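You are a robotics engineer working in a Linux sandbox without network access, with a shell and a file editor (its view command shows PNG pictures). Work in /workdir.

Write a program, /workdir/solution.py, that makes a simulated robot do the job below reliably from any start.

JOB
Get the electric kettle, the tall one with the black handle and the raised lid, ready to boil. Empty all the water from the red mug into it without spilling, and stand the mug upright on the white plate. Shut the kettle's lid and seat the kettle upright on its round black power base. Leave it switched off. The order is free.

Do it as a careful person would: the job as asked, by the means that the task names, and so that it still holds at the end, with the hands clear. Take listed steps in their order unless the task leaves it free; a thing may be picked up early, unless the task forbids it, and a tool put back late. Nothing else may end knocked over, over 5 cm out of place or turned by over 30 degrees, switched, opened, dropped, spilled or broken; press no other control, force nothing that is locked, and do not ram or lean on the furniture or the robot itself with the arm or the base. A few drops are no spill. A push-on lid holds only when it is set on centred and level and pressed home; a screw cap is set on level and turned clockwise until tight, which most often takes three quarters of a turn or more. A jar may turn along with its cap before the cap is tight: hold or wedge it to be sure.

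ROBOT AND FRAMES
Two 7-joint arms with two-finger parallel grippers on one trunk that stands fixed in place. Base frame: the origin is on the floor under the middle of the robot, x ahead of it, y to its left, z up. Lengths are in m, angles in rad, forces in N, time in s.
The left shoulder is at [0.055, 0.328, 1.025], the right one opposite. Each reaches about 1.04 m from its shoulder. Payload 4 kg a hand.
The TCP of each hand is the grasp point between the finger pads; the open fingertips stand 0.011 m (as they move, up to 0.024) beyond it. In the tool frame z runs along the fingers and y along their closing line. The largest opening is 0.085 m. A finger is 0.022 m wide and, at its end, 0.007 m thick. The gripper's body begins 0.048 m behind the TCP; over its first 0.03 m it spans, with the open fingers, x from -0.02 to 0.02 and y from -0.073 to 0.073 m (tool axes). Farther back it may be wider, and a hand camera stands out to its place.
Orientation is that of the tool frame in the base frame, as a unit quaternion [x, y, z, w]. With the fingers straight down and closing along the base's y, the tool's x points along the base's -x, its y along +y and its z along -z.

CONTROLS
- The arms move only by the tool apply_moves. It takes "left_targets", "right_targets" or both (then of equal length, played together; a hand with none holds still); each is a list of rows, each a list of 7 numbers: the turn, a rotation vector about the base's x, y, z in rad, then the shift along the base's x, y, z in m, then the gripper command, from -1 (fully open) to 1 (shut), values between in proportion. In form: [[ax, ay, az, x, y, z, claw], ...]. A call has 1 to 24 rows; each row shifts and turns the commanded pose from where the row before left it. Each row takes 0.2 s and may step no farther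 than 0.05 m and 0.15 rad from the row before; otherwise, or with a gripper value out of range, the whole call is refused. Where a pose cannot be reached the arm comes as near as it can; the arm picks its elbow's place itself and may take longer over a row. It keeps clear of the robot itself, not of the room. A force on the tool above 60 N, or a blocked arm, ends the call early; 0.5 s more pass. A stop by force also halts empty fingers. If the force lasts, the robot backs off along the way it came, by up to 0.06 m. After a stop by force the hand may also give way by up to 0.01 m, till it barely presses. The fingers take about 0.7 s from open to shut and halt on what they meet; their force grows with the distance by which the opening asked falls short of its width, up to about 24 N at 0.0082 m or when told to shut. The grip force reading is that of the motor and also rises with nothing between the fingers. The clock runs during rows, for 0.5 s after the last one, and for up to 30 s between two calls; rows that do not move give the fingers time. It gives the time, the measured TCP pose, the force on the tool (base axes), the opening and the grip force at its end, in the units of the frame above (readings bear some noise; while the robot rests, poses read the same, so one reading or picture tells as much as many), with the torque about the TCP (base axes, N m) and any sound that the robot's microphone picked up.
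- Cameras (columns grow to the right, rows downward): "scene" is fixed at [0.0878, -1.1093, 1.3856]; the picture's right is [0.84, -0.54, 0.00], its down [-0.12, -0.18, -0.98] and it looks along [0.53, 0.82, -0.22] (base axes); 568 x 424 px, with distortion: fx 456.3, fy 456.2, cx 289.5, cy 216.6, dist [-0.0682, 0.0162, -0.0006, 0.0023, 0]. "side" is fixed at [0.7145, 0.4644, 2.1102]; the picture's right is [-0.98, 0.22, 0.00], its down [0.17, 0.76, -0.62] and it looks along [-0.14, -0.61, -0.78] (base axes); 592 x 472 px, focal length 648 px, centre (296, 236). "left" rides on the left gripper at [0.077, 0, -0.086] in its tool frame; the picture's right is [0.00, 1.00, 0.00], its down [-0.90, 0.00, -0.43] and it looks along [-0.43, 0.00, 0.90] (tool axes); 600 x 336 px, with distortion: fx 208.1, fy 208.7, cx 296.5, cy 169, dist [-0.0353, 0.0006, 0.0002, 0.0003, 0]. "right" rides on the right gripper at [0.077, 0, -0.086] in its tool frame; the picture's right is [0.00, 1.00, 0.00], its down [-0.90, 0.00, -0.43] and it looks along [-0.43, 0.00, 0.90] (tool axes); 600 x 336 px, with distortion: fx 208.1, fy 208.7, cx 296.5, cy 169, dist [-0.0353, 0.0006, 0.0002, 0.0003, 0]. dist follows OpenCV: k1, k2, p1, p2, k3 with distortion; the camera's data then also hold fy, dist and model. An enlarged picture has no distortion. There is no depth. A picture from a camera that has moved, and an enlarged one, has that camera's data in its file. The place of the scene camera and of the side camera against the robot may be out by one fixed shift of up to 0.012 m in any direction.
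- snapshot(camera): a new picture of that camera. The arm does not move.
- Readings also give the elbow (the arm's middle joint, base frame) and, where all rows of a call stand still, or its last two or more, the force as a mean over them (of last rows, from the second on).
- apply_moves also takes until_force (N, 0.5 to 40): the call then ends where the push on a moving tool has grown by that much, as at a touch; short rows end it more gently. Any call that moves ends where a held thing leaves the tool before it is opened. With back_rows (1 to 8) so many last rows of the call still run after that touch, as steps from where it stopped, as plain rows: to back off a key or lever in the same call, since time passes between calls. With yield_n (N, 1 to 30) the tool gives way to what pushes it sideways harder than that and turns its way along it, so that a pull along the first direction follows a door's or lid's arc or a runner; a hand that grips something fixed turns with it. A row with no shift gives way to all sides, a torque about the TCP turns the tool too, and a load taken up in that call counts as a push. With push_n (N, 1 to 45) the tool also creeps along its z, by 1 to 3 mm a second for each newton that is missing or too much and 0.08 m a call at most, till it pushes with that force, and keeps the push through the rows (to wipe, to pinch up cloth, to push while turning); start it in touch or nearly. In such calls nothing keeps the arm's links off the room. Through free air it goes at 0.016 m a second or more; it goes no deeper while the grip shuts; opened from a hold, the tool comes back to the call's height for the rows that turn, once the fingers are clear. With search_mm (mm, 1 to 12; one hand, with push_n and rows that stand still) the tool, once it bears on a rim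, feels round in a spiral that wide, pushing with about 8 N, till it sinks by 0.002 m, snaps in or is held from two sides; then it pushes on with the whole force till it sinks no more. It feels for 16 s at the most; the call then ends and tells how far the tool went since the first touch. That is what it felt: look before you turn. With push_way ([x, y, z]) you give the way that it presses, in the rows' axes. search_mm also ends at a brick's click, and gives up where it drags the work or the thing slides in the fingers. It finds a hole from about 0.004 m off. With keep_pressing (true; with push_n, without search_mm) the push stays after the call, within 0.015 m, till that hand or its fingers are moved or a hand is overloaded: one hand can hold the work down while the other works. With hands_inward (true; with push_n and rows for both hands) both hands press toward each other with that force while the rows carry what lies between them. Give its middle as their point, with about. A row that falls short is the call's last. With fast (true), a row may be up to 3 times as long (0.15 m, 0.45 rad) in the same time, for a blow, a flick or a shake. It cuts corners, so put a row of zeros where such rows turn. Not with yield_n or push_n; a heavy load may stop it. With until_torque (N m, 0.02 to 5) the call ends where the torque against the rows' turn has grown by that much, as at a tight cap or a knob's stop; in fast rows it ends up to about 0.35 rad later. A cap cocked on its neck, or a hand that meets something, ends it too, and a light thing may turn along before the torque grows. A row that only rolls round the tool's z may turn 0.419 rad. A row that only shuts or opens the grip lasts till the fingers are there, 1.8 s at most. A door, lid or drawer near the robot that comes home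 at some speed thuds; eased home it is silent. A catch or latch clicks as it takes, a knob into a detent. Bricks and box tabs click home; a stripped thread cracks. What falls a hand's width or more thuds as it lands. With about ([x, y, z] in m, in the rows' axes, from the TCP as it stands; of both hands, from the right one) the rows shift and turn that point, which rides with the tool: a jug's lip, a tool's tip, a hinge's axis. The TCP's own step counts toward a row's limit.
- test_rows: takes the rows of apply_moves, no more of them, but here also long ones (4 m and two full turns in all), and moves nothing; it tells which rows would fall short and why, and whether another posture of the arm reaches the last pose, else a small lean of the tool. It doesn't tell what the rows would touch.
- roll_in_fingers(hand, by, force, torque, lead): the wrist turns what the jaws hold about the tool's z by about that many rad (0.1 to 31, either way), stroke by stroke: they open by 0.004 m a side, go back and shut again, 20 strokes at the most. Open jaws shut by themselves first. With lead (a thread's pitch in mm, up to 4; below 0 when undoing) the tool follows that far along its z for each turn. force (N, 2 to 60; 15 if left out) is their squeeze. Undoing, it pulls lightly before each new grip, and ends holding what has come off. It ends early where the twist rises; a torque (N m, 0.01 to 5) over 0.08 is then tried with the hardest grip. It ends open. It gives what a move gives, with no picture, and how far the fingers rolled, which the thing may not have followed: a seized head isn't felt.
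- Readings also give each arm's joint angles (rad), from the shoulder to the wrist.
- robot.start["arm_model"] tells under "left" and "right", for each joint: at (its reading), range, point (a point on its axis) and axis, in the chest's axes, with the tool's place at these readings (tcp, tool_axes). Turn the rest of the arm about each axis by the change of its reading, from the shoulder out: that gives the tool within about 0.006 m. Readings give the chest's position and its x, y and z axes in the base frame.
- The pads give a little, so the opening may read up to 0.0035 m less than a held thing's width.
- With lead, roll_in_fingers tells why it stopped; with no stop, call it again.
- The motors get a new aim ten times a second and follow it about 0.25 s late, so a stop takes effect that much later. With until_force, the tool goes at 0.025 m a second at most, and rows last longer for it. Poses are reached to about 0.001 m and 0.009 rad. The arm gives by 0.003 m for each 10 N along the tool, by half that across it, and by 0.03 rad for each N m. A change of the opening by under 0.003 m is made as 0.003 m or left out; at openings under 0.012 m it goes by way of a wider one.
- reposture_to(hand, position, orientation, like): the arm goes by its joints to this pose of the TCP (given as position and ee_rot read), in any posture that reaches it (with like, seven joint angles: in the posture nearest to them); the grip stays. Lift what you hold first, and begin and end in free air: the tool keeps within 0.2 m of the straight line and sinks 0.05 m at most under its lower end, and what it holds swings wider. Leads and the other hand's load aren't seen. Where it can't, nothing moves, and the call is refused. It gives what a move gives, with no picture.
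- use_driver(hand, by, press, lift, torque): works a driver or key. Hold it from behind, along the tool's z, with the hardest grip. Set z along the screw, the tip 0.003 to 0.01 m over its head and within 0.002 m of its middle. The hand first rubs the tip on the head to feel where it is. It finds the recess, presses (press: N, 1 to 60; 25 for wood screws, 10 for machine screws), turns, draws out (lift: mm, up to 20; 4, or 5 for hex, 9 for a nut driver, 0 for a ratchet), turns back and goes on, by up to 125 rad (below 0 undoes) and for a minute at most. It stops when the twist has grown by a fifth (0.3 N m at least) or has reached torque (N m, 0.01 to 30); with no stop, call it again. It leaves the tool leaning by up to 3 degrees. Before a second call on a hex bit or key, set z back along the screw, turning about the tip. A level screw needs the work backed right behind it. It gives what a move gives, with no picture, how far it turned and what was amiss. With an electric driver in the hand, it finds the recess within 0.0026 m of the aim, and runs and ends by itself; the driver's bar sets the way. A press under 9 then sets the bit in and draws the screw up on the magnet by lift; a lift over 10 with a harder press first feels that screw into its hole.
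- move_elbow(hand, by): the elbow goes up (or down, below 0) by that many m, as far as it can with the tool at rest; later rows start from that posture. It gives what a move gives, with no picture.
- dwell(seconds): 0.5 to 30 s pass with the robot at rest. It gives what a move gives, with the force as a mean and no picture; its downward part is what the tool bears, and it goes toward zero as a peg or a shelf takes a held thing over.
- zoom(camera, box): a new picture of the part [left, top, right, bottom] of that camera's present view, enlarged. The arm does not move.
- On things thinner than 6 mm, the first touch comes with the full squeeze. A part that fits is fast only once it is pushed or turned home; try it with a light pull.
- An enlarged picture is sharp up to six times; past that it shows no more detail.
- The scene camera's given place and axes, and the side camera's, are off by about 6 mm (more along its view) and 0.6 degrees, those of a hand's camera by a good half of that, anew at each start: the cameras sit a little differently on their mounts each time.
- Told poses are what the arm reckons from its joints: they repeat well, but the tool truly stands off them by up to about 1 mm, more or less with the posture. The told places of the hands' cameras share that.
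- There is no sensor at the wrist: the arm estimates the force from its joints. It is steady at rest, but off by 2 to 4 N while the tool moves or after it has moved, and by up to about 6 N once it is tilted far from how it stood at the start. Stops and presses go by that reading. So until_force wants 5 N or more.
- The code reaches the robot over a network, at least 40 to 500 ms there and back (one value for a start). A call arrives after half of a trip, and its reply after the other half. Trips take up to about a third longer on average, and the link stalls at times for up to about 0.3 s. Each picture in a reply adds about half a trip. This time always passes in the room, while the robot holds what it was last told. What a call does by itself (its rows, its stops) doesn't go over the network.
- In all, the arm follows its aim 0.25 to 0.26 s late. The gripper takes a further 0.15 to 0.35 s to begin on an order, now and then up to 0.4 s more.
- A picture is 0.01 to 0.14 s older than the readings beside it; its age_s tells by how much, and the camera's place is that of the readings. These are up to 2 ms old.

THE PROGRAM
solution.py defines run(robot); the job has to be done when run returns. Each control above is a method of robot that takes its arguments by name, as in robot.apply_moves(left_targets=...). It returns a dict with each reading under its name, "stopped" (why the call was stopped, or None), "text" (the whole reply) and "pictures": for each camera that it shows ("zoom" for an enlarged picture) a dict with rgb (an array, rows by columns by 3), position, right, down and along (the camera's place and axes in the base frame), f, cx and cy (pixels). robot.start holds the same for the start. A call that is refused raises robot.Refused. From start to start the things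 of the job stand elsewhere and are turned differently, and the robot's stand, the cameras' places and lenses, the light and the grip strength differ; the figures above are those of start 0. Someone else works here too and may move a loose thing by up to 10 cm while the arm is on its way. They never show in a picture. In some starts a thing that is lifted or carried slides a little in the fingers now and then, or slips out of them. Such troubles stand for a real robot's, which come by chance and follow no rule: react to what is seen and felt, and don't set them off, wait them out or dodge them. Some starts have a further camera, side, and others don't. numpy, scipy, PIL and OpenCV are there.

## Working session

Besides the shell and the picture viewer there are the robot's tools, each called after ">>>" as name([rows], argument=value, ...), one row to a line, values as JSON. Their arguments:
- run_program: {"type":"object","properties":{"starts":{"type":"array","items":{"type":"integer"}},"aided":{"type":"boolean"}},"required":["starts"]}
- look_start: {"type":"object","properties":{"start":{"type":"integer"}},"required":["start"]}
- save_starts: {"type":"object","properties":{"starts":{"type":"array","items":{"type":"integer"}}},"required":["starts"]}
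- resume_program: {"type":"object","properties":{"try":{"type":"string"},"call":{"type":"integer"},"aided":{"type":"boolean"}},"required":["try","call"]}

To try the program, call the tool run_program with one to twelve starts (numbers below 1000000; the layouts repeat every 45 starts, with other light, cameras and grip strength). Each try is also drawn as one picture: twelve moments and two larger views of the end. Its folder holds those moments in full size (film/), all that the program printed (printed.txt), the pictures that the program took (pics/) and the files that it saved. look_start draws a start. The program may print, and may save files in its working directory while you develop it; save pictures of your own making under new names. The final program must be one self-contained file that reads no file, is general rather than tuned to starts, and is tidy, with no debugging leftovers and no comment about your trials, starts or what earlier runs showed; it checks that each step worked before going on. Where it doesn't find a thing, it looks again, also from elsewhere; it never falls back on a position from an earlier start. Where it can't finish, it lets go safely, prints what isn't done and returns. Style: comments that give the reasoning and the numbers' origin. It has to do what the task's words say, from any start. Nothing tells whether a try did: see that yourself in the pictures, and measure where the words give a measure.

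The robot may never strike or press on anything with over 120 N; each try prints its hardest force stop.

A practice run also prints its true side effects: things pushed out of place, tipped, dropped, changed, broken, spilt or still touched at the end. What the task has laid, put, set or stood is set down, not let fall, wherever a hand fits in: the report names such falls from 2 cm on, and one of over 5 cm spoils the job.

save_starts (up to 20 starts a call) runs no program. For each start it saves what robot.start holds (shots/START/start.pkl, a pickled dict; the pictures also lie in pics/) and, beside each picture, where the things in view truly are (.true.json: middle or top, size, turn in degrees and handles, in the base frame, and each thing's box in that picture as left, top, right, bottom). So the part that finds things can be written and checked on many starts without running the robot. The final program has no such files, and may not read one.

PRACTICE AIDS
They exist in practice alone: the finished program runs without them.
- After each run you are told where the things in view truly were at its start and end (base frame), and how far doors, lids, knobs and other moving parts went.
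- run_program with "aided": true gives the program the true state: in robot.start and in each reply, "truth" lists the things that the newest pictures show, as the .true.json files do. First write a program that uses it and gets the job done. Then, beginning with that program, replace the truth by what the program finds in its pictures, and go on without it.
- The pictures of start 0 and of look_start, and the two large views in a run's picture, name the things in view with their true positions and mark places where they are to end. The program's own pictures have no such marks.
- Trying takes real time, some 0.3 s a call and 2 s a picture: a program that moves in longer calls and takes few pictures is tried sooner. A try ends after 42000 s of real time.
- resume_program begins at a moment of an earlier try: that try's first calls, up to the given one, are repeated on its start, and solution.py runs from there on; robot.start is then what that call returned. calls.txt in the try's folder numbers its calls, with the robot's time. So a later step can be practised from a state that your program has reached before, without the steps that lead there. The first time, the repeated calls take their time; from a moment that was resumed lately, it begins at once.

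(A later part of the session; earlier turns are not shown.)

```bash
cd /workdir && ls -la . src dev && wc -l src/*.py
```

```text
.:
total 104
drwxr-xr-x 10 agent agent  4096 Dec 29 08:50 .
drwxr-xr-x 22 root  root   4096 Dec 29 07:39 ..
drwxr-xr-x  2 agent agent  4096 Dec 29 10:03 __pycache__
drwxr-xr-x  2 agent agent  4096 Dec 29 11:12 dev
drwxr-xr-x  2 agent agent  4096 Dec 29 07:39 pics
drwxr-xr-x 24 agent agent  4096 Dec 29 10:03 runs
drwxr-xr-x 82 agent agent  4096 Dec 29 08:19 shots
-rw-r--r--  1 agent agent 54249 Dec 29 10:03 solution.py
drwxr-xr-x  2 agent agent  4096 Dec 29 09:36 src
drwxr-xr-x  3 agent agent  4096 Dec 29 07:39 start0
drwxr-xr-x  2 agent agent  4096 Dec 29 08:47 v

dev:
total 92
drwxr-xr-x  2 agent agent 4096 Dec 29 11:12 .
drwxr-xr-x 10 agent agent 4096 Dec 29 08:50 ..
-rw-r--r--  1 agent agent 1948 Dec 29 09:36 aid.py
-rw-r--r--  1 agent agent 2499 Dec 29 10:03 aid_eyes.py
-rwxr-xr-x  1 agent agent  148 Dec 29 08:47 build.sh
-rw-r--r--  1 agent agent 1620 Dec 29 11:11 data.py
-rw-r--r--  1 agent agent 1255 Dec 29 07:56 e1.py
-rw-r--r--  1 agent agent 1779 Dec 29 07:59 e2.py
-rw-r--r--  1 agent agent 1694 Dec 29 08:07 e3.py
-rw-r--r--  1 agent agent  440 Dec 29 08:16 e4.py
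-rw-r--r--  1 agent agent  544 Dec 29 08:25 e5.py
-rw-r--r--  1 agent agent 2361 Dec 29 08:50 e6.py
-rw-r--r--  1 agent agent  522 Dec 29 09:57 e7.py
-rw-r--r--  1 agent agent 1518 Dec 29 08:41 lay.py
-rw-r--r--  1 agent agent 5470 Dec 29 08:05 lib0.py
-rw-r--r--  1 agent agent  864 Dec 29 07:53 mont.py
-rw-r--r--  1 agent agent  812 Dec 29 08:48 pdbg.py
-rw-r--r--  1 agent agent  545 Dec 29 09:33 pm.py
-rw-r--r--  1 agent agent 1787 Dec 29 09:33 ptest.py
-rw-r--r--  1 agent agent  884 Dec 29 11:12 ptest2.py
-rw-r--r--  1 agent agent 1034 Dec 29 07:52 tab.py
-rw-r--r--  1 agent agent 1337 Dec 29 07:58 util.py

src:
total 64
drwxr-xr-x  2 agent agent  4096 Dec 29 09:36 .
drwxr-xr-x 10 agent agent  4096 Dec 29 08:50 ..
-rw-r--r--  1 agent agent  4988 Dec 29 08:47 a_geometry.py
-rw-r--r--  1 agent agent  4040 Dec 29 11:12 b_things.py
-rw-r--r--  1 agent agent 10695 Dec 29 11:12 c_arm.py
-rw-r--r--  1 agent agent 15015 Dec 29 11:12 d_plan.py
-rw-r--r--  1 agent agent  2884 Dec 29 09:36 e_camera.py
-rw-r--r--  1 agent agent 11258 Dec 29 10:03 h_job.py
  158 src/a_geometry.py
  100 src/b_things.py
  211 src/c_arm.py
  253 src/d_plan.py
   59 src/e_camera.py
  260 src/h_job.py
 1041 total
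```

```bash
cd /workdir && cat src/a_geometry.py src/b_things.py
```

```text
"""Empty the red mug into the kettle, stand it on the plate, shut the lid and seat the kettle.

The things are found with the hand cameras, by fitting their measured shapes to the pictures.
The right hand does the work; the left one watches, and helps where it reaches better.
Every move is picked from many candidates with a model of the arm and of what stands around.
Lengths are in m and angles in rad. A pose is a 4 x 4 matrix in the base frame.
"""
from collections import namedtuple

import cv2
import numpy as np
from scipy.optimize import least_squares
from scipy.spatial import ConvexHull
from scipy.spatial.transform import Rotation

DEG = np.pi / 180
UP = np.array([0.0, 0.0, 1.0])
COUNTER = 0.92  # height of the worktop


class Failed(Exception):
    """A step cannot be finished; the message says why."""


# ---------------------------------------------------------------- geometry

def norm(v):
    return np.sqrt(np.einsum("...i,...i", v, v))


def unit(v):
    v = np.asarray(v, float)
    return v / (norm(v)[..., None] + 1e-12)


def wrap(angle):
    return (angle + np.pi) % (2 * np.pi) - np.pi


def heading(azimuth):
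    return np.stack([np.cos(azimuth), np.sin(azimuth), np.zeros_like(azimuth)], -1)


def bearing(v):
    return np.arctan2(v[..., 1], v[..., 0])


def pose(place=(0, 0, 0), turn=(0, 0, 0)):
    """Poses from places and rotation vectors."""
    place, turn = np.broadcast_arrays(np.asarray(place, float), np.asarray(turn, float))
    out = np.zeros(place.shape[:-1] + (4, 4))
    matrices = Rotation.from_rotvec(turn.reshape(-1, 3).copy()).as_matrix()
    out[..., :3, :3] = matrices.reshape(place.shape + (3,))
    out[..., :3, 3] = place
    out[..., 3, 3] = 1
    return out


def standing(place, yaw=0.0):
    return pose(place, np.multiply.outer(yaw, UP))


def aimed(place, azimuth, pitch):
    """The tool pointing along an azimuth and pitched down, with its camera on top."""
    level = pose(turn=np.pi * unit([1, 0, 1]))
    return standing(place, azimuth) @ pose(turn=np.multiply.outer(pitch, [0, 1, 0])) @ level


def origin(frame):
    return frame[..., :3, 3]


def yaw_of(frame):
    return bearing(frame[..., :3, 0])


def tilt_of(frame):
    return np.arccos(np.clip(frame[..., 2, 2], -1, 1))


def inverse(frame):
    return np.linalg.inv(frame)


def apply(frame, points):
    """Points (n x 3) of a frame, or of each of many frames, in the base frame."""
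    return points @ np.swapaxes(frame[..., :3, :3], -1, -2) + frame[..., None, :3, 3]


def shifted(frame, by):
    return pose(by) @ frame


def backed(tool, by):
    return tool @ pose([0, 0, -by])


def turned(frame, about, turn):
    about = np.asarray(about, float)
    return pose(about, turn) @ pose(-about) @ frame


def turn_between(first, last):
    change = last[..., :3, :3] @ np.swapaxes(first[..., :3, :3], -1, -2)
    return Rotation.from_matrix(change.reshape(-1, 3, 3)).as_rotvec().reshape(change.shape[:-1])


def line(first, last, steps):
    """Poses on the straight way from first (left out) to last, along a new last list axis."""
    first, last = np.broadcast_arrays(first, last)
    part = np.linspace(0, 1, steps + 1)[1:, None]
    out = pose(turn=turn_between(first, last)[..., None, :] * part) @ first[..., None, :, :]
    out[..., :3, 3] = origin(first)[..., None, :] + (origin(last) - origin(first))[..., None, :] * part
    return out


def route(keys, steps):
    """Straight legs through key poses, the first one included."""
    keys = np.broadcast_arrays(*keys)
    legs = [line(a, b, n) for a, b, n in zip(keys, keys[1:], steps)]
    return np.concatenate([keys[0][..., None, :, :]] + legs, -3)


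def choices(*values):
    """All combinations of the values, as one flat array for each."""
    return [grid.ravel() for grid in np.meshgrid(*values, indexing="ij")]


def circle(radius, height, count):
    return radius * heading(np.arange(count) * 2 * np.pi / count) + height * UP


def resampled(corners, step):
    """Points at even steps along a polyline."""
    run = np.r_[0, np.cumsum(norm(np.diff(corners, axis=0)))]
    at = np.linspace(0, run[-1], int(run[-1] / step) + 2)
    return np.column_stack([np.interp(at, run, column) for column in corners.T])


def spheres(centres, radius):
    centres = np.asarray(centres, float).reshape(-1, 3)
    return np.column_stack([centres, np.full(len(centres), radius)])


def to_polyline(points, corners):
    nearest = np.inf
    for a, b in zip(corners, corners[1:]):
        along = np.clip((points - a) @ (b - a) / ((b - a) @ (b - a)), 0, 1)
        nearest = np.minimum(nearest, norm(points - a - along[..., None] * (b - a)))
    return nearest


def to_cylinder(points, radius, low, high):
    """Signed distance to a solid cylinder round the z axis."""
    out = np.hypot(points[..., 0], points[..., 1]) - radius
    over = np.maximum(low - points[..., 2], points[..., 2] - high)
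    return np.hypot(np.maximum(out, 0), np.maximum(over, 0)) + np.minimum(np.maximum(out, over), 0)


# ---------------------------------------------------------------- the things
# Sizes are measured on enlarged pictures. Each thing's frame lies in the middle of its foot,
# with z up and x toward its handle. REACH is the radius of a ball round its middle that holds all
# of it; AROUND is how much free worktop is counted on beside it.

class Thing:
    def __init__(self):
        self.pose = None

    @property
    def place(self):
        return origin(self.pose)

    def distance(self, points):
        """Signed distance of points in the base frame to the thing."""
        return self.solid((points - self.place) @ self.pose[:3, :3])


class Mug(Thing):
    name = "mug"
    RADIUS, HEIGHT, REACH, AROUND = 0.039, 0.095, 0.09, 0.09
    HANDLE = np.array([[0.038, 0, 0.074], [0.046, 0, 0.0805], [0.054, 0, 0.082], [0.063, 0, 0.0775],
                       [0.0695, 0, 0.069], [0.073, 0, 0.058], [0.071, 0, 0.046], [0.065, 0, 0.035],
                       [0.057, 0, 0.025], [0.048, 0, 0.019], [0.038, 0, 0.016]])
    HANDLE_RADIUS = 0.0045
    GRIP, SKEW, SHORT, PITCHES = np.array([0.0695, 0, 0.056]), 100 * DEG, 0.007, (20, 28)
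    GAP, WIDTH = 0.024, 0.012

    def solid(self, points):
        return np.minimum(to_cylinder(points, self.RADIUS, 0, self.HEIGHT),
                          to_polyline(points, self.HANDLE) - self.HANDLE_RADIUS)

    def hull(self):
        wall = [circle(self.RADIUS - 0.004, z, 14) for z in np.linspace(0.004, self.HEIGHT - 0.004, 5)]
        return np.vstack([spheres(wall, 0.005), spheres(resampled(self.HANDLE, 0.015), 0.007)])


class Kettle(Thing):
    name = "kettle"
    RADIUS, HEIGHT, REACH, AROUND = 0.0665, 0.219, 0.23, 0.12
    RIM = 0.0565
    WALL = np.array([[0.0, 0.064], [0.03, 0.0665], [0.10, 0.065], [0.16, 0.061], [0.219, 0.0565]])  # z, radius
    HANDLE = np.array([[0.060, 0, 0.208], [0.090, 0, 0.205], [0.106, 0, 0.196], [0.113, 0, 0.180],
                       [0.115, 0, 0.075], [0.109, 0, 0.059], [0.095, 0, 0.052], [0.068, 0, 0.049]])
    HANDLE_RADIUS = 0.013
    GRIP, SKEW, SHORT, PITCHES = np.array([0.1135, 0, 0.15]), 94 * DEG, 0.003, (40, 30, 50, 20)
    GAP, WIDTH = 0.046, 0.026
    SWITCH = np.array([[0.070, 0, 0.022], [0.104, 0, 0.023]])
    SPOUT = np.array([[-0.056, 0, 0.195], [-0.066, 0, 0.213]])
    HINGE = np.array([0.0545, 0, 0.219])
    LID_RADIUS = 0.054
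    KNOB = np.array([-0.022, 0, 0.027])  # its top, from the middle of the lid
    RAISED = 82 * DEG

    def __init__(self):
        super().__init__()
        self.lid = self.RAISED

    def lid_frame(self):
        """The middle of the lid in the kettle's frame; z is the lid's outer side."""
        return pose(self.HINGE, [0, self.lid, 0]) @ pose([-self.HINGE[0], 0, 0])

    def solid(self, points):
        on_lid = apply(inverse(self.lid_frame()), points)
        wall = np.interp(points[..., 2], *self.WALL.T)
        return np.minimum.reduce([
            to_cylinder(points, wall, 0, self.HEIGHT),
            to_polyline(points, self.HANDLE) - self.HANDLE_RADIUS,
            to_polyline(points, self.SWITCH) - 0.011,
            to_polyline(points, self.SPOUT) - 0.007,
            to_cylinder(on_lid, self.LID_RADIUS, -0.002, 0.008),
            to_cylinder(on_lid - self.KNOB, 0.011, -0.02, 0)])

    def hull(self):
        wall = [circle(0.055, z, 12) for z in np.linspace(0.012, self.HEIGHT, 5)]
        rest = np.vstack([resampled(self.HANDLE, 0.03), self.SWITCH, self.SPOUT])
        return np.vstack([spheres(wall, 0.012), spheres(rest, 0.013)])


class Plate(Thing):
    name = "plate"
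    RADIUS, HEIGHT, REACH, AROUND = 0.1, 0.02, 0.1, 0.03
    FLOOR = 0.0065

    def solid(self, points):
        return to_cylinder(points, self.RADIUS, 0, self.HEIGHT)


class Base(Thing):
    name = "power base"
    RADIUS, HEIGHT, REACH, AROUND = 0.078, 0.023, 0.08, 0.02
    FLOOR = 0.019

    def seat(self):
        return standing(apply(self.pose, self.FLOOR * UP[None])[0])

    def solid(self, points):
        return to_cylinder(points, self.RADIUS, 0, self.HEIGHT)
```

```bash
cd /workdir && cat src/c_arm.py src/e_camera.py
```

```text
# ---------------------------------------------------------------- the arms

OPEN = 0.085
WRIST = 0.31  # from the TCP back to the wrist's centre


def fingertip(gap):
    """How far the fingertips stand beyond the TCP; they swing forward as they close."""
    return np.interp(gap, [0, 0.025, 0.047, 0.07, OPEN], [0.0245, 0.024, 0.021, 0.016, 0.011])


def hand_hull(gap):
    """Spheres (x, y, z, radius) in the tool frame that cover the hand, measured on side views."""
    tip, half = fingertip(gap), gap / 2
    x, y, z = choices([-0.005, 0.005], [-1, 1], [0.006, 0.018, 0.030])
    parts = [spheres(np.column_stack([x, y * (half + 0.0065), tip - z]), 0.0065)]
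    x, y = choices([-0.006, 0.006], [-1, 1])
    knuckle, root = np.array([half + 0.015, tip - 0.051]), np.array([0.046 + 0.12 * gap, -0.072])
    for across, back in (knuckle, (knuckle + root) / 2, root):
        parts.append(spheres(np.column_stack([x, y * across, np.full(4, back)]), 0.013))
    x, y = choices([-0.012, 0, 0.012], [-0.014, 0, 0.014])
    return np.vstack(parts + [
        spheres(np.column_stack([x, y, np.full(9, -0.058)]), 0.010),  # palm
        spheres([[0, 0, -0.085]], 0.030),
        spheres([[0, 0, z] for z in (-0.115, -0.15, -0.19, -0.23, -0.27)], 0.042),
        spheres([[0, 0, -WRIST]], 0.055),
        spheres([[0.079, 0, -0.095], [-0.043, 0, -0.088], [-0.043, 0, -0.108]], 0.021),  # camera, its weight
        spheres([[0.053, y, -0.152] for y in (-0.03, 0, 0.03)], 0.021)])  # the wrist's own camera housing


class Chain:
    """One arm's kinematics, for many postures at once."""

    def __init__(self, start, side):
        model = start["arm_model"][side]
        chest = pose(start["chest position"])
        chest[:3, :3] = np.transpose(start["chest axes"])
        tool = pose(model["tcp"], Rotation.from_matrix(np.transpose(model["tool_axes"])).as_rotvec())
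        self.tool = chest @ tool
        self.rest = np.array(model["at"])
        # The robot drops its elbow rather than turn a joint on past 2.8 rad.
        self.low, self.high = np.clip(np.transpose(model["range"]), -2.8, 2.8)
        self.points = apply(chest, np.array(model["point"]))
        self.axes = unit(np.array(model["axis"]) @ chest[:3, :3].T)
        self.cross = np.cross(np.eye(3), self.axes[:, None])
        self.shoulder = self.points[1]

    def forward(self, angles):
        """The tool's poses, and the joints' places and axes, for n x 7 angles."""
        count, change = len(angles), angles - self.rest
        turn, shift = np.tile(np.eye(3), (count, 1, 1)), np.zeros((count, 3))
        points, axes = np.empty((count, 7, 3)), np.empty((count, 7, 3))
        for i, cross in enumerate(self.cross):
            points[:, i], axes[:, i] = turn @ self.points[i] + shift, turn @ self.axes[i]
            angle = change[:, i, None, None]
            turn = turn @ (np.eye(3) + np.sin(angle) * cross + (1 - np.cos(angle)) * (cross @ cross))
            shift = points[:, i] - turn @ self.points[i]
        moved = np.tile(np.eye(4), (count, 1, 1))
        moved[:, :3, :3], moved[:, :3, 3] = turn, shift
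        return moved @ self.tool, points, axes

    def solve(self, angles, goal, rounds):
        """Damped least squares. The spare freedom keeps the elbow up and the joints off their ends."""
        middle, half = (self.high + self.low) / 2, (self.high - self.low) / 2
        for left in range(rounds, -1, -1):
            tool, points, axes = self.forward(angles)
            twist = np.cross(tool[:, :3, :3], goal[..., :3, :3], axis=-2).sum(-1) / 2
            error = np.hstack([origin(goal) - origin(tool), WRIST * twist])
            if not left:
                flipped = np.einsum("...ij,...ij", tool[:, :3, :3], goal[..., :3, :3]) < 1
                return angles, norm(error) + flipped
            jacobian = np.concatenate([np.cross(axes, origin(tool)[:, None] - points), WRIST * axes], 2)
            rise = np.cross(axes, points[:, 3:4] - points)[..., 2] * (np.arange(7) < 3)
            wish = (0.5 * rise - 0.4 * ((angles - middle) / half) ** 7) * (left > 2)
            error -= np.einsum("nij,ni->nj", jacobian, wish)
            weights = np.linalg.solve(np.swapaxes(jacobian, 1, 2) @ jacobian + 1e-4 * np.eye(6), error[..., None])
            step = (jacobian @ weights)[..., 0] + wish
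            step *= np.minimum(1, 0.4 / (np.abs(step).max(1, keepdims=True) + 1e-9))
            angles = np.clip(angles + step, self.low, self.high)

    def seeds(self, goals):
        """Two first guesses for each goal: elbow up, the wrist bent to either side."""
        wrists = [(1.2, 1, -1.2), (-1.2, 1, 1.2)]
        angles = np.tile([[0, 0.2, 0, 1.5, *wrist] for wrist in wrists], (len(goals), 1, 1))
        toward = bearing(origin(backed(goals, WRIST)) - self.shoulder)
        angles[..., 0] = (toward * np.sign(self.axes[0, 2]))[:, None]
        return angles.reshape(-1, 7)

    def postures(self, goal):
        """The postures for one pose, the least twisted first."""
        angles, error = self.solve(self.seeds(goal[None]), goal, 40)
        return angles[np.argsort(norm(angles) + 1000 * error)]

    def follow(self, angles, paths):
        """Postures along n paths, and each path's least distance to a joint's end (-1: not followed)."""
        postures, slack = [], np.full(len(paths), np.inf)
        for i in range(paths.shape[1]):
            before = angles
            angles, error = self.solve(angles, paths[:, i], 5 if i else 25)
            # Near a singular posture the joints race; such a path is as bad as one out of reach.
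            lost = (error > 0.004) | ((np.abs(angles - before).max(1) > 0.9) & (i > 0))
            # The elbow's last 0.35 rad before it is straight add under 0.012 m of reach.
            ends = np.minimum(np.minimum(angles - self.low, self.high - angles).min(1), angles[:, 3] - 0.35)
            slack = np.where(lost, -1, np.minimum(slack, ends))
            postures.append(angles)
        return np.stack(postures, 1), slack

    def links(self, angles):
        """Centres of spheres of 0.055 m along the upper arm's outer half and the forearm."""
        joints = self.forward(angles.reshape(-1, 7))[1]
        part = np.linspace(0, 1, 5)[:, None]
        pieces = [joints[:, None, a] + part * (joints[:, None, b] - joints[:, None, a]) for a, b in ((2, 3), (3, 5))]
        return np.concatenate(pieces, 1).reshape(angles.shape[:-1] + (10, 3))


class Arm:
    """One arm: its last readings and its elementary moves."""

    def __init__(self, robot, side):
        self.robot, self.side = robot, side
        self.chain = Chain(robot.start, side)
        self.claw = -1.0
        self.load = None  # the thing held, and its pose in the tool frame
        self.hold = None
        self.read(robot.start)

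    def read(self, reply):
        def reading(name):
            return np.array(reply[f"{self.side}_{name}"], float)

        self.pose = pose(reading("position"), Rotation.from_quat(reading("ee_rot")).as_rotvec())
        self.angles, self.force = reading("joint angles"), reading("ft_force")
        self.gap = float(reading("finger_gap"))
        self.text = reply["text"]
        if self.load:
            self.load.pose = self.pose @ self.hold
        return reply

    def hull(self):
        hand = hand_hull(self.gap)
        return np.vstack([np.column_stack([apply(self.pose, hand[:, :3]), hand[:, 3]]),
                          spheres(self.chain.links(self.angles), 0.055)])

    def distance(self, points):
        nearest = np.inf
        for sphere in self.hull():
            if sphere[3] > 0.02:
                nearest = np.minimum(nearest, norm(points - sphere[:3]) - sphere[3])
        # The fingers, taken as one ball.
        return np.minimum(nearest, norm(points - origin(backed(self.pose, 0.035))) - 0.07)

    def rows(self, path, step, turn):
        """Rows of even speed from the present pose through the poses of a path."""
        keys = np.concatenate([self.pose[None], np.reshape(path, (-1, 4, 4))])
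        turns = turn_between(keys[:-1], keys[1:])
        spans = np.maximum(norm(np.diff(origin(keys), axis=0)) / step, norm(turns) / turn) + 1e-6
        run = np.r_[0, np.cumsum(spans)]
        # The speed rises and falls over two rows, so that water and loads stay calm.
        speed = np.ones(int(np.ceil(run[-1])) + 2)
        speed[[0, -1]] = 0.35
        at = np.cumsum(speed) * run[-1] / speed.sum()
        leg = np.clip(np.searchsorted(run, at) - 1, 0, len(spans) - 1)
        part = ((at - run[leg]) / spans[leg])[:, None]
        poses = pose(turn=turns[leg] * part) @ keys[leg]
        poses[:, :3, 3] = origin(keys[leg]) + part * (origin(keys[leg + 1]) - origin(keys[leg]))
        return self.steps(poses)

    def steps(self, poses):
        poses = np.concatenate([self.pose[None], poses])
        moves = np.hstack([turn_between(poses[:-1], poses[1:]), np.diff(origin(poses), axis=0)])
        return [[*map(float, move), self.claw] for move in moves]

    def play(self, rows, **options):
        """Runs rows; returns why the arm stopped early, or None."""
        for part in np.array_split(np.arange(len(rows)), -(-len(rows) // 24)):
            targets = {f"{self.side}_targets": [rows[i] for i in part]}
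            reply = self.read(self.robot.apply_moves(**targets, **options))
            if reply["stopped"]:
                return reply["stopped"]
        return None

    def move(self, path, step=0.03, turn=0.1, **options):
        return self.play(self.rows(path, step, turn), **options)

    def at(self, goal):
        return norm(origin(goal) - origin(self.pose)) < 0.008 and norm(turn_between(self.pose, goal)) < 0.06

    def set_gap(self, gap):
        self.claw = float(np.clip(1 - 2 * gap / OPEN, -1, 1))
        self.play([[0.0] * 6 + [self.claw]])

    def rest(self, seconds):
        self.read(self.robot.dwell(seconds=seconds))

    def can_follow(self, path):
        """The robot's own verdict on a path from here, since it picks its elbow itself."""
        picked = path[np.unique(np.linspace(0, len(path) - 1, 24).round().astype(int))]
        reply = self.robot.test_rows(**{f"{self.side}_targets": self.steps(picked)})
        return "would fall short" not in reply["text"]

    def reposture(self, angles, goal=None):
        goal = self.chain.forward(angles[None])[0][0] if goal is None else goal
        try:
            self.read(self.robot.reposture_to(
                hand=self.side, position=origin(goal).tolist(), like=angles.tolist(),
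                orientation=Rotation.from_matrix(goal[:3, :3]).as_quat().tolist()))
        except self.robot.Refused:
            return False
        return self.at(goal)



# ---------------------------------------------------------------- the cameras

class View:
    """One picture, with the tool's pose and the camera's told place on the tool."""

    def __init__(self, camera, picture):
        self.camera, self.tool = camera, camera.arm.pose
        told = pose(picture["position"])
        told[:3, :3] = Rotation.from_matrix(np.transpose([picture[a] for a in ("right", "down", "along")])).as_matrix()
        self.mount = inverse(self.tool) @ told
        self.focal = np.array([picture["f"], picture.get("fy", picture["f"])])
        self.centre = np.array([picture["cx"], picture["cy"]])
        self.distortion = picture.get("dist", np.zeros(5))
        self.rgb = np.asarray(picture["rgb"])
        self.size = np.array(self.rgb.shape[1::-1])

    @property
    def pose(self):
        return self.tool @ self.mount @ pose(self.camera.error[:3], self.camera.error[3:])

    def project(self, points, camera_pose=None):
        """Pixels of points in the base frame; points behind the camera land far outside."""
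        frame = self.pose if camera_pose is None else camera_pose
        local = (points - origin(frame)) @ frame[:3, :3]
        x, y = np.moveaxis(np.clip(local[..., :2] / np.maximum(local[..., 2:], 1e-6), -2.5, 2.5), -1, 0)
        k1, k2, p1, p2, k3 = self.distortion
        r2 = x * x + y * y
        gain = 1 + r2 * (k1 + r2 * (k2 + r2 * k3))
        bent = [x * gain + 2 * p1 * x * y + p2 * (r2 + 2 * x * x), y * gain + p1 * (r2 + 2 * y * y) + 2 * p2 * x * y]
        return self.centre + self.focal * np.stack(bent, -1)

    def contains(self, pixels, margin=2):
        return ((pixels > margin) & (pixels < self.size - 1 - margin)).all(-1)


class Camera:
    """A hand's camera. Its true mount differs from the told one by error (shift, then turn)."""

    def __init__(self, arm):
        self.arm, self.error = arm, np.zeros(6)
        self.lens = View(self, arm.robot.start["pictures"][arm.side])

    def wide(self):
        return View(self, self.arm.robot.snapshot(camera=self.arm.side)["pictures"][self.arm.side])

    def close_up(self, points):
        """An enlarged picture of the points, or None if most of them are out of view."""
        pixels = self.lens.project(points, self.arm.pose @ self.lens.mount)
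        if self.lens.contains(pixels).mean() < 0.3:
            return None
        low, high = np.maximum(pixels.min(0), 0), np.minimum(pixels.max(0), self.lens.size)
        if ((high - low) / self.lens.size).max() > 0.85:
            return self.wide()
        half = np.maximum((high - low) / 2, self.lens.size / 12)  # more than six times adds no detail
        middle = np.clip((low + high) / 2, half, self.lens.size - half)
        box = [int(v) for v in np.r_[middle - half, middle + half]]
        return View(self, self.arm.robot.zoom(camera=self.arm.side, box=box)["pictures"]["zoom"])
```

```bash
cd /workdir && cat src/d_plan.py
```

```text
# ---------------------------------------------------------------- planning

# A stretch of each of n candidate moves: the tool's poses (n x m), the opening, the thing carried
# with its n poses in the tool frame, and the things that may come nearer than usual, and how near.
Leg = namedtuple("Leg", "path gap load near", defaults=(None, {}))
Plan = namedtuple("Plan", "cost arm paths angles gap")
# Ways to hold a thing: its n poses in the tool frame with their costs, and the openings before and on it.
Grasps = namedtuple("Grasps", "thing holds costs gap width")

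ROOM, EASE = 0.012, 0.04  # the least clearance allowed, and the one past which more is worth nothing
TOUCH = -1.0  # the clearance allowed to a thing that is meant to be touched
BACK = 0.1  # from this far back the hand goes in for a grasp
HIGH = 1.33  # the raised lid ends at 1.24, and a change of posture may sink the tool by 0.05


def raised(arm, tool):
    """The tool taken up above all things, and drawn in as far as the arm needs to get there."""
    lift = np.maximum(HIGH - origin(tool)[..., 2], 0)[..., None] * UP
    wrist = origin(backed(tool, WRIST)) + lift - arm.chain.shoulder
    span = np.sqrt(np.maximum(0.66 ** 2 - wrist[..., 2] ** 2, 0.3 ** 2))
    excess = np.maximum(norm(wrist[..., :2]) - span, 0)
    return shifted(tool, lift - excess[..., None] * heading(bearing(wrist)))


def approach(arm, grasps):
    """Down from above, then in along the fingers."""
    grasp = grasps.thing.pose @ inverse(grasps.holds)
    ready = backed(grasp, BACK)
    return [Leg(route([raised(arm, ready), ready], [4]), grasps.gap),
            Leg(line(ready, grasp, 8), grasps.gap, None, {grasps.thing: -0.001})]


def retreat(arm, grasp, gap, thing):
    ready = backed(grasp, BACK)
    return [Leg(route([grasp, ready, raised(arm, ready)], [4, 4])[:, 1:], gap, None, {thing: TOUCH})]


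def spread(legs, index):
    """Legs repeated so that each candidate can go on in several ways."""
    return [leg._replace(path=leg.path[index], load=leg.load and (leg.load[0], leg.load[1][index])) for leg in legs]


class Planner:
    """Makes candidates for each step and ranks those that the arm can follow without touching."""

    def __init__(self, arms, mug, kettle, plate, base):
        self.arms, self.things = arms, (mug, kettle, plate, base)
        self.mug, self.kettle, self.plate, self.base = self.things

    def stray(self, centres, radii):
        """How deep spheres dip into unknown space.

        Only the room between the robot and the things is known to be free. Beyond it stand walls
        and appliances, taken to be up to 0.35 m tall.
        """
        edge = [thing.place + circle(thing.RADIUS + thing.AROUND, 0, 16) for thing in self.things]
        outline = ConvexHull(np.vstack(edge + [[[0, 0.7, 0], [0, -0.7, 0]]])[:, :2]).equations
        outside = (centres[..., :2] @ outline[:, :2].T + outline[:, 2]).max(-1)
        return np.maximum(np.minimum(outside, COUNTER + 0.35 - centres[..., 2]) + radii, 0)

    def judge(self, arm, centres, radii, near):
        """The cost of spheres along each of n paths: infinite if they come too near to anything."""
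        spare = np.full(centres.shape[:-1], np.inf)
        radii, tight = np.broadcast_to(radii, spare.shape), np.zeros(spare.shape, bool)
        for thing in self.things:
            if near.get(thing) != TOUCH:
                close = norm(centres - thing.place - thing.HEIGHT / 2 * UP) < thing.REACH + EASE + radii
                room = thing.distance(centres[close]) - radii[close]
                tight[close] |= room < near.get(thing, ROOM)
                if thing not in near:
                    spare[close] = np.minimum(spare[close], room)
        for other in self.arms:
            if other is not arm:
                big = radii > 0.03
                tight[big] |= other.distance(centres[big]) - radii[big] < 0.04
        cost = 25 * np.maximum(EASE - spare.min((1, 2)), 0) + 25 * self.stray(centres, radii).max((1, 2))
        return np.where(tight.any((1, 2)), np.inf, cost)

    def weigh(self, arm, legs, cost):
        """Adds to the costs what the hand and its load meet along the legs."""
        cost = cost.copy()
        for leg in legs:
            wrist = origin(backed(leg.path, WRIST))
            span = norm(wrist - arm.chain.shoulder)
            # The arm folds to 0.25 m and stretches to 0.735 m; the trunk stands behind x = 0.1.
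            cost[((span < 0.26) | (span > 0.725) | (wrist[..., 0] < 0.12)).any(1)] = np.inf
        worst = np.zeros(len(cost))
        for leg in legs:
            hand, near = hand_hull(leg.gap), {**leg.near, **({leg.load[0]: TOUCH} if leg.load else {})}
            alive = np.flatnonzero(np.isfinite(cost + worst))
            for part in np.array_split(alive, len(alive) // 200 + 1) if len(alive) else []:
                centres = apply(leg.path[part], hand[:, :3])
                added = self.judge(arm, centres, hand[:, 3], near)
                added[(centres[..., 2] - hand[:, 3]).min((1, 2)) < COUNTER + 0.03] = np.inf
                if leg.load:
                    hull, frames = leg.load[0].hull(), leg.path[part] @ leg.load[1][part, None]
                    added = np.maximum(added, self.judge(arm, apply(frames, hull[:, :3]), hull[:, 3], near))
                worst[part] = np.maximum(worst[part], added)
        return cost + worst

    def rank(self, arm, legs, cost, from_here=False):
        """The best plans among candidates, best first; from_here keeps the arm's present posture."""
        cost = self.weigh(arm, legs, cost)
        order = np.argsort(cost)[:np.isfinite(cost).sum()]
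        found = []
        for first in range(0, min(len(order), 480), 60):
            picked = order[first:first + 60]
            if len(found) >= 6 and cost[picked[0]] > found[0].cost:
                break
            paths = np.concatenate([leg.path[picked] for leg in legs], 1)
            if from_here:
                seeds = np.tile(arm.angles, (len(picked), 1))
            else:
                seeds = arm.chain.seeds(paths[:, 0])
                picked, paths = np.repeat(picked, 2), np.repeat(paths, 2, 0)
            postures, slack = arm.chain.follow(seeds, paths)
            carried = {leg.load[0]: TOUCH for leg in legs if leg.load}
            for i in np.flatnonzero(slack > 0.05):
                total = cost[picked[i]] + 4 * max(0.4 - slack[i], 0)
                links = arm.chain.links(postures[i:i + 1])
                # An elbow that hangs out to the side sweeps over what stands beside the robot.
                total += self.judge(arm, links, 0.055, carried)[0] + 20 * max(1.33 - links[..., 4, 2].min(), 0)
                if np.isfinite(total):
                    found.append(Plan(total, arm, [leg.path[picked[i]] for leg in legs], postures[i, 0], legs[0].gap))
            found.sort(key=lambda plan: plan.cost)
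        return found

    def fetch(self, arm, grasps, uses):
        """Plans that take a thing and go on with one of the moves that uses(arm, tool, hold) offers."""
        legs = approach(arm, grasps)
        keep = np.flatnonzero(np.isfinite(self.weigh(arm, legs, grasps.costs)))
        if not len(keep):
            return []
        index, more, added = uses(arm, legs[-1].path[keep, -1], grasps.holds[keep])
        return self.rank(arm, spread(legs, keep[index]) + more, grasps.costs[keep[index]] + added)

    def go_on(self, arm, uses):
        """The same for a thing that is held already."""
        return self.rank(arm, *uses(arm, arm.pose[None], arm.hold[None])[1:], from_here=True)

    # Both vessels are taken by the upright part of the handle, from the side, with one finger
    # through the loop. The jaws then close in the plane in which the weight tries to tip them and
    # hold by their shape, and the hand stays far from the water. It comes in a little from the
    # outside, which keeps its knuckle off the wall.

    def by_handle(self, thing):
        side, pitch = choices([-1, 1], np.array(thing.PITCHES) * DEG)
        tool = backed(aimed(thing.GRIP, side * thing.SKEW, pitch), thing.SHORT)
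        return Grasps(thing, inverse(tool), 1.5 * np.abs(pitch - thing.PITCHES[0] * DEG), thing.GAP, thing.WIDTH)

    def by_body(self):
        """Across the mug's top from any side but those where a finger would meet the handle."""
        azimuth, pitch = choices(np.r_[-50:51:10, 130:231:10] * DEG, np.array([35, 55, 70]) * DEG)
        tool = backed(aimed([0, 0, Mug.HEIGHT - 0.02], azimuth, pitch), 0.002)
        costs = np.abs(np.sin(azimuth)) + 0.5 * np.abs(pitch - 55 * DEG)
        return Grasps(self.mug, inverse(tool), costs, OPEN, 2 * Mug.RADIUS)

    def swivels(self, grasps, turns, costs):
        """Turning a thing where it stands, by one of the given angles."""
        def uses(arm, tool, hold):
            index, pick = choices(np.arange(len(tool)), np.arange(len(turns)))
            turning = standing([0, 0, 0], np.outer(turns[pick], np.linspace(0, 1, 9)[1:]))
            path = grasps.thing.pose @ turning @ inverse(hold[index])[:, None]
            near = {self.base: TOUCH, self.plate: TOUCH}
            legs = [Leg(path, grasps.width, (grasps.thing, hold[index]), near)]
            return index, legs + retreat(arm, path[:, -1], grasps.gap, grasps.thing), costs[pick]
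        return uses

    def pours(self, arm, tool, hold):
        """The mug goes up, to the kettle, and through the tilt, over the lip opposite its handle."""
        index, yaw, side, extra, detour = choices(
            np.arange(len(tool)), np.arange(-180, 180, 15) * DEG, np.array([0, -20, 20, -40, 40]) * DEG,
            [0, 0.015, 0.035], [0.05, 0.13])
        tool, hold = tool[index], hold[index]
        mug = tool @ hold
        way = -heading(yaw + side)
        tilts = np.linspace(0, 110 * DEG, 9)
        # The lip stays as low as the mug's wall allows over the kettle's rim, 0.04 m behind it, and
        # short of the middle by the 0.012 m that the water flies on.
        height = 0.02 + np.maximum(np.minimum(Mug.HEIGHT * np.cos(tilts), 0.048 / np.tan(tilts + 1e-6)), 0)
        mouth = apply(self.kettle.pose, Kettle.HEIGHT * UP[None])
        lip = (mouth - 0.012 * way + extra[:, None] * UP)[:, None] + height[:, None] * UP
        from_lip = standing(-Mug.RADIUS * way - Mug.HEIGHT * UP, yaw)
        tilting = pose(lip, np.cross(UP, way)[:, None] * tilts[:, None]) @ from_lip[:, None]
        beside = shifted(tilting[:, 0], -detour[:, None] * way)
        lifted = standing(origin(mug) * [1, 1, 0] + origin(beside) * UP, yaw_of(mug))
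        grip, load = inverse(hold)[:, None], (self.mug, hold)
        legs = [Leg(route([mug, lifted], [4]) @ grip, Mug.WIDTH, load, {self.plate: TOUCH, self.kettle: 0.005}),
                Leg(route([lifted, beside, tilting[:, 0]], [7, 2])[:, 1:] @ grip, Mug.WIDTH, load),
                Leg(tilting[:, 1:] @ grip, Mug.WIDTH, load, {self.kettle: 0.009})]
        return index, legs, 40 * extra + 0.2 * np.abs(wrap(yaw - yaw_of(mug))) + 1.2 * np.abs(side) + detour

    def put_downs(self, spot):
        """The mug goes to a spot, and the hand away."""
        def uses(arm, tool, hold):
            index, yaw = choices(np.arange(len(tool)), np.arange(-180, 180, 10) * DEG)
            tool, hold = tool[index], hold[index]
            mug, down = tool @ hold, standing(spot, yaw)
            level = np.maximum(origin(mug)[:, 2:], spot[2] + 0.035) * UP
            lifted, over = (standing(origin(at) * [1, 1, 0] + level, yaw_of(at)) for at in (mug, down))
            grip, load = inverse(hold)[:, None], (self.mug, hold)
            near = {self.plate: TOUCH, self.kettle: 0.005}
            legs = [Leg(route([mug, lifted, over], [1, 8]) @ grip, Mug.WIDTH, load, near),
                    Leg(line(over, down, 4) @ grip, Mug.WIDTH, load, {self.plate: TOUCH})]
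            # A handle that points at the power base would stand in the kettle's way.
            toward = np.maximum(np.cos(yaw - bearing(self.base.place - spot)), 0)
            cost = 0.2 * np.abs(wrap(yaw - yaw_of(mug))) + 0.3 * toward
            return index, legs + retreat(arm, down @ grip[:, 0], Mug.GAP, self.mug), cost
        return uses

    def carries(self, arm, tool, hold):
        """The kettle goes to its base, low over the worktop where there is room, and the hand away."""
        index, yaw, bow, height = choices(
            np.arange(len(tool)), np.arange(-180, 180, 10) * DEG, [0, 0.06, 0.12, -0.1], [0.045, 0.135])
        tool, hold = tool[index], hold[index]
        kettle = tool @ hold
        seated = self.base.seat() @ standing([0, 0, 0], yaw)
        level = np.maximum(COUNTER + height, origin(seated)[:, 2] + 0.022)[:, None]
        lifted, over = (standing(origin(at) * [1, 1, 0] + level * UP, yaw_of(at)) for at in (kettle, seated))
        aside = np.cross(UP, unit(origin(over) - origin(lifted)))
        middle = shifted(line(lifted, over, 2)[:, 0], bow[:, None] * aside)
        grip, load = inverse(hold)[:, None], (self.kettle, hold)
        near = {self.base: TOUCH, self.plate: TOUCH}
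        legs = [Leg(route([kettle, lifted], [1]) @ grip, Kettle.WIDTH, load, {**near, self.mug: 0.004}),
                Leg(route([lifted, middle, over], [6, 6])[:, 1:] @ grip, Kettle.WIDTH, load, {self.base: TOUCH}),
                Leg(line(over, seated, 1) @ grip, Kettle.WIDTH, load, near)]
        legs += retreat(arm, seated @ grip[:, 0], Kettle.GAP, self.kettle)
        return index, legs, 2 * np.abs(bow) + 20 * (height - 0.045) + 0.1 * np.abs(wrap(yaw - yaw_of(kettle)))

    # The lid falls shut once it is pushed a little way, and latches when its knob is pressed.

    def nudge(self, arm):
        kettle = self.kettle
        azimuth, pitch = choices(np.arange(-120, 121, 15) * DEG, np.array([25, 40, 55]) * DEG)
        way = -kettle.pose[:3, 0]
        edge = apply(kettle.pose @ kettle.lid_frame(), np.array([[-0.02, 0, 0]]))[0]
        touch = backed(aimed(edge, azimuth, pitch), fingertip(0) - 0.005)
        ready, past = shifted(touch, -0.065 * way), shifted(touch, 0.03 * way)
        legs = [Leg(route([raised(arm, ready), ready], [4]), 0), Leg(line(ready, past, 4), 0, None, {kettle: TOUCH}),
                Leg(line(past, raised(arm, past), 2), 0, None, {kettle: TOUCH})]
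        return self.rank(arm, legs, 0.5 * (1 - np.cos(azimuth - bearing(way))) + np.abs(pitch - 40 * DEG))

    def press(self, arm):
        kettle = self.kettle
        azimuth, pitch = choices(np.arange(-120, 121, 15) * DEG, np.array([35, 45, 55, 65]) * DEG)
        knob = apply(kettle.pose @ kettle.lid_frame(), Kettle.KNOB[None])[0]
        touch = backed(aimed(knob + 0.007 * UP, azimuth, pitch), fingertip(0) - 0.003)
        ready = shifted(touch, 0.035 * UP)
        legs = [Leg(route([raised(arm, ready), ready], [2]), 0), Leg(line(ready, touch, 2), 0, None, {kettle: TOUCH}),
                Leg(line(touch, raised(arm, ready), 2), 0, None, {kettle: TOUCH})]
        return self.rank(arm, legs, np.abs(pitch - 60 * DEG))
```

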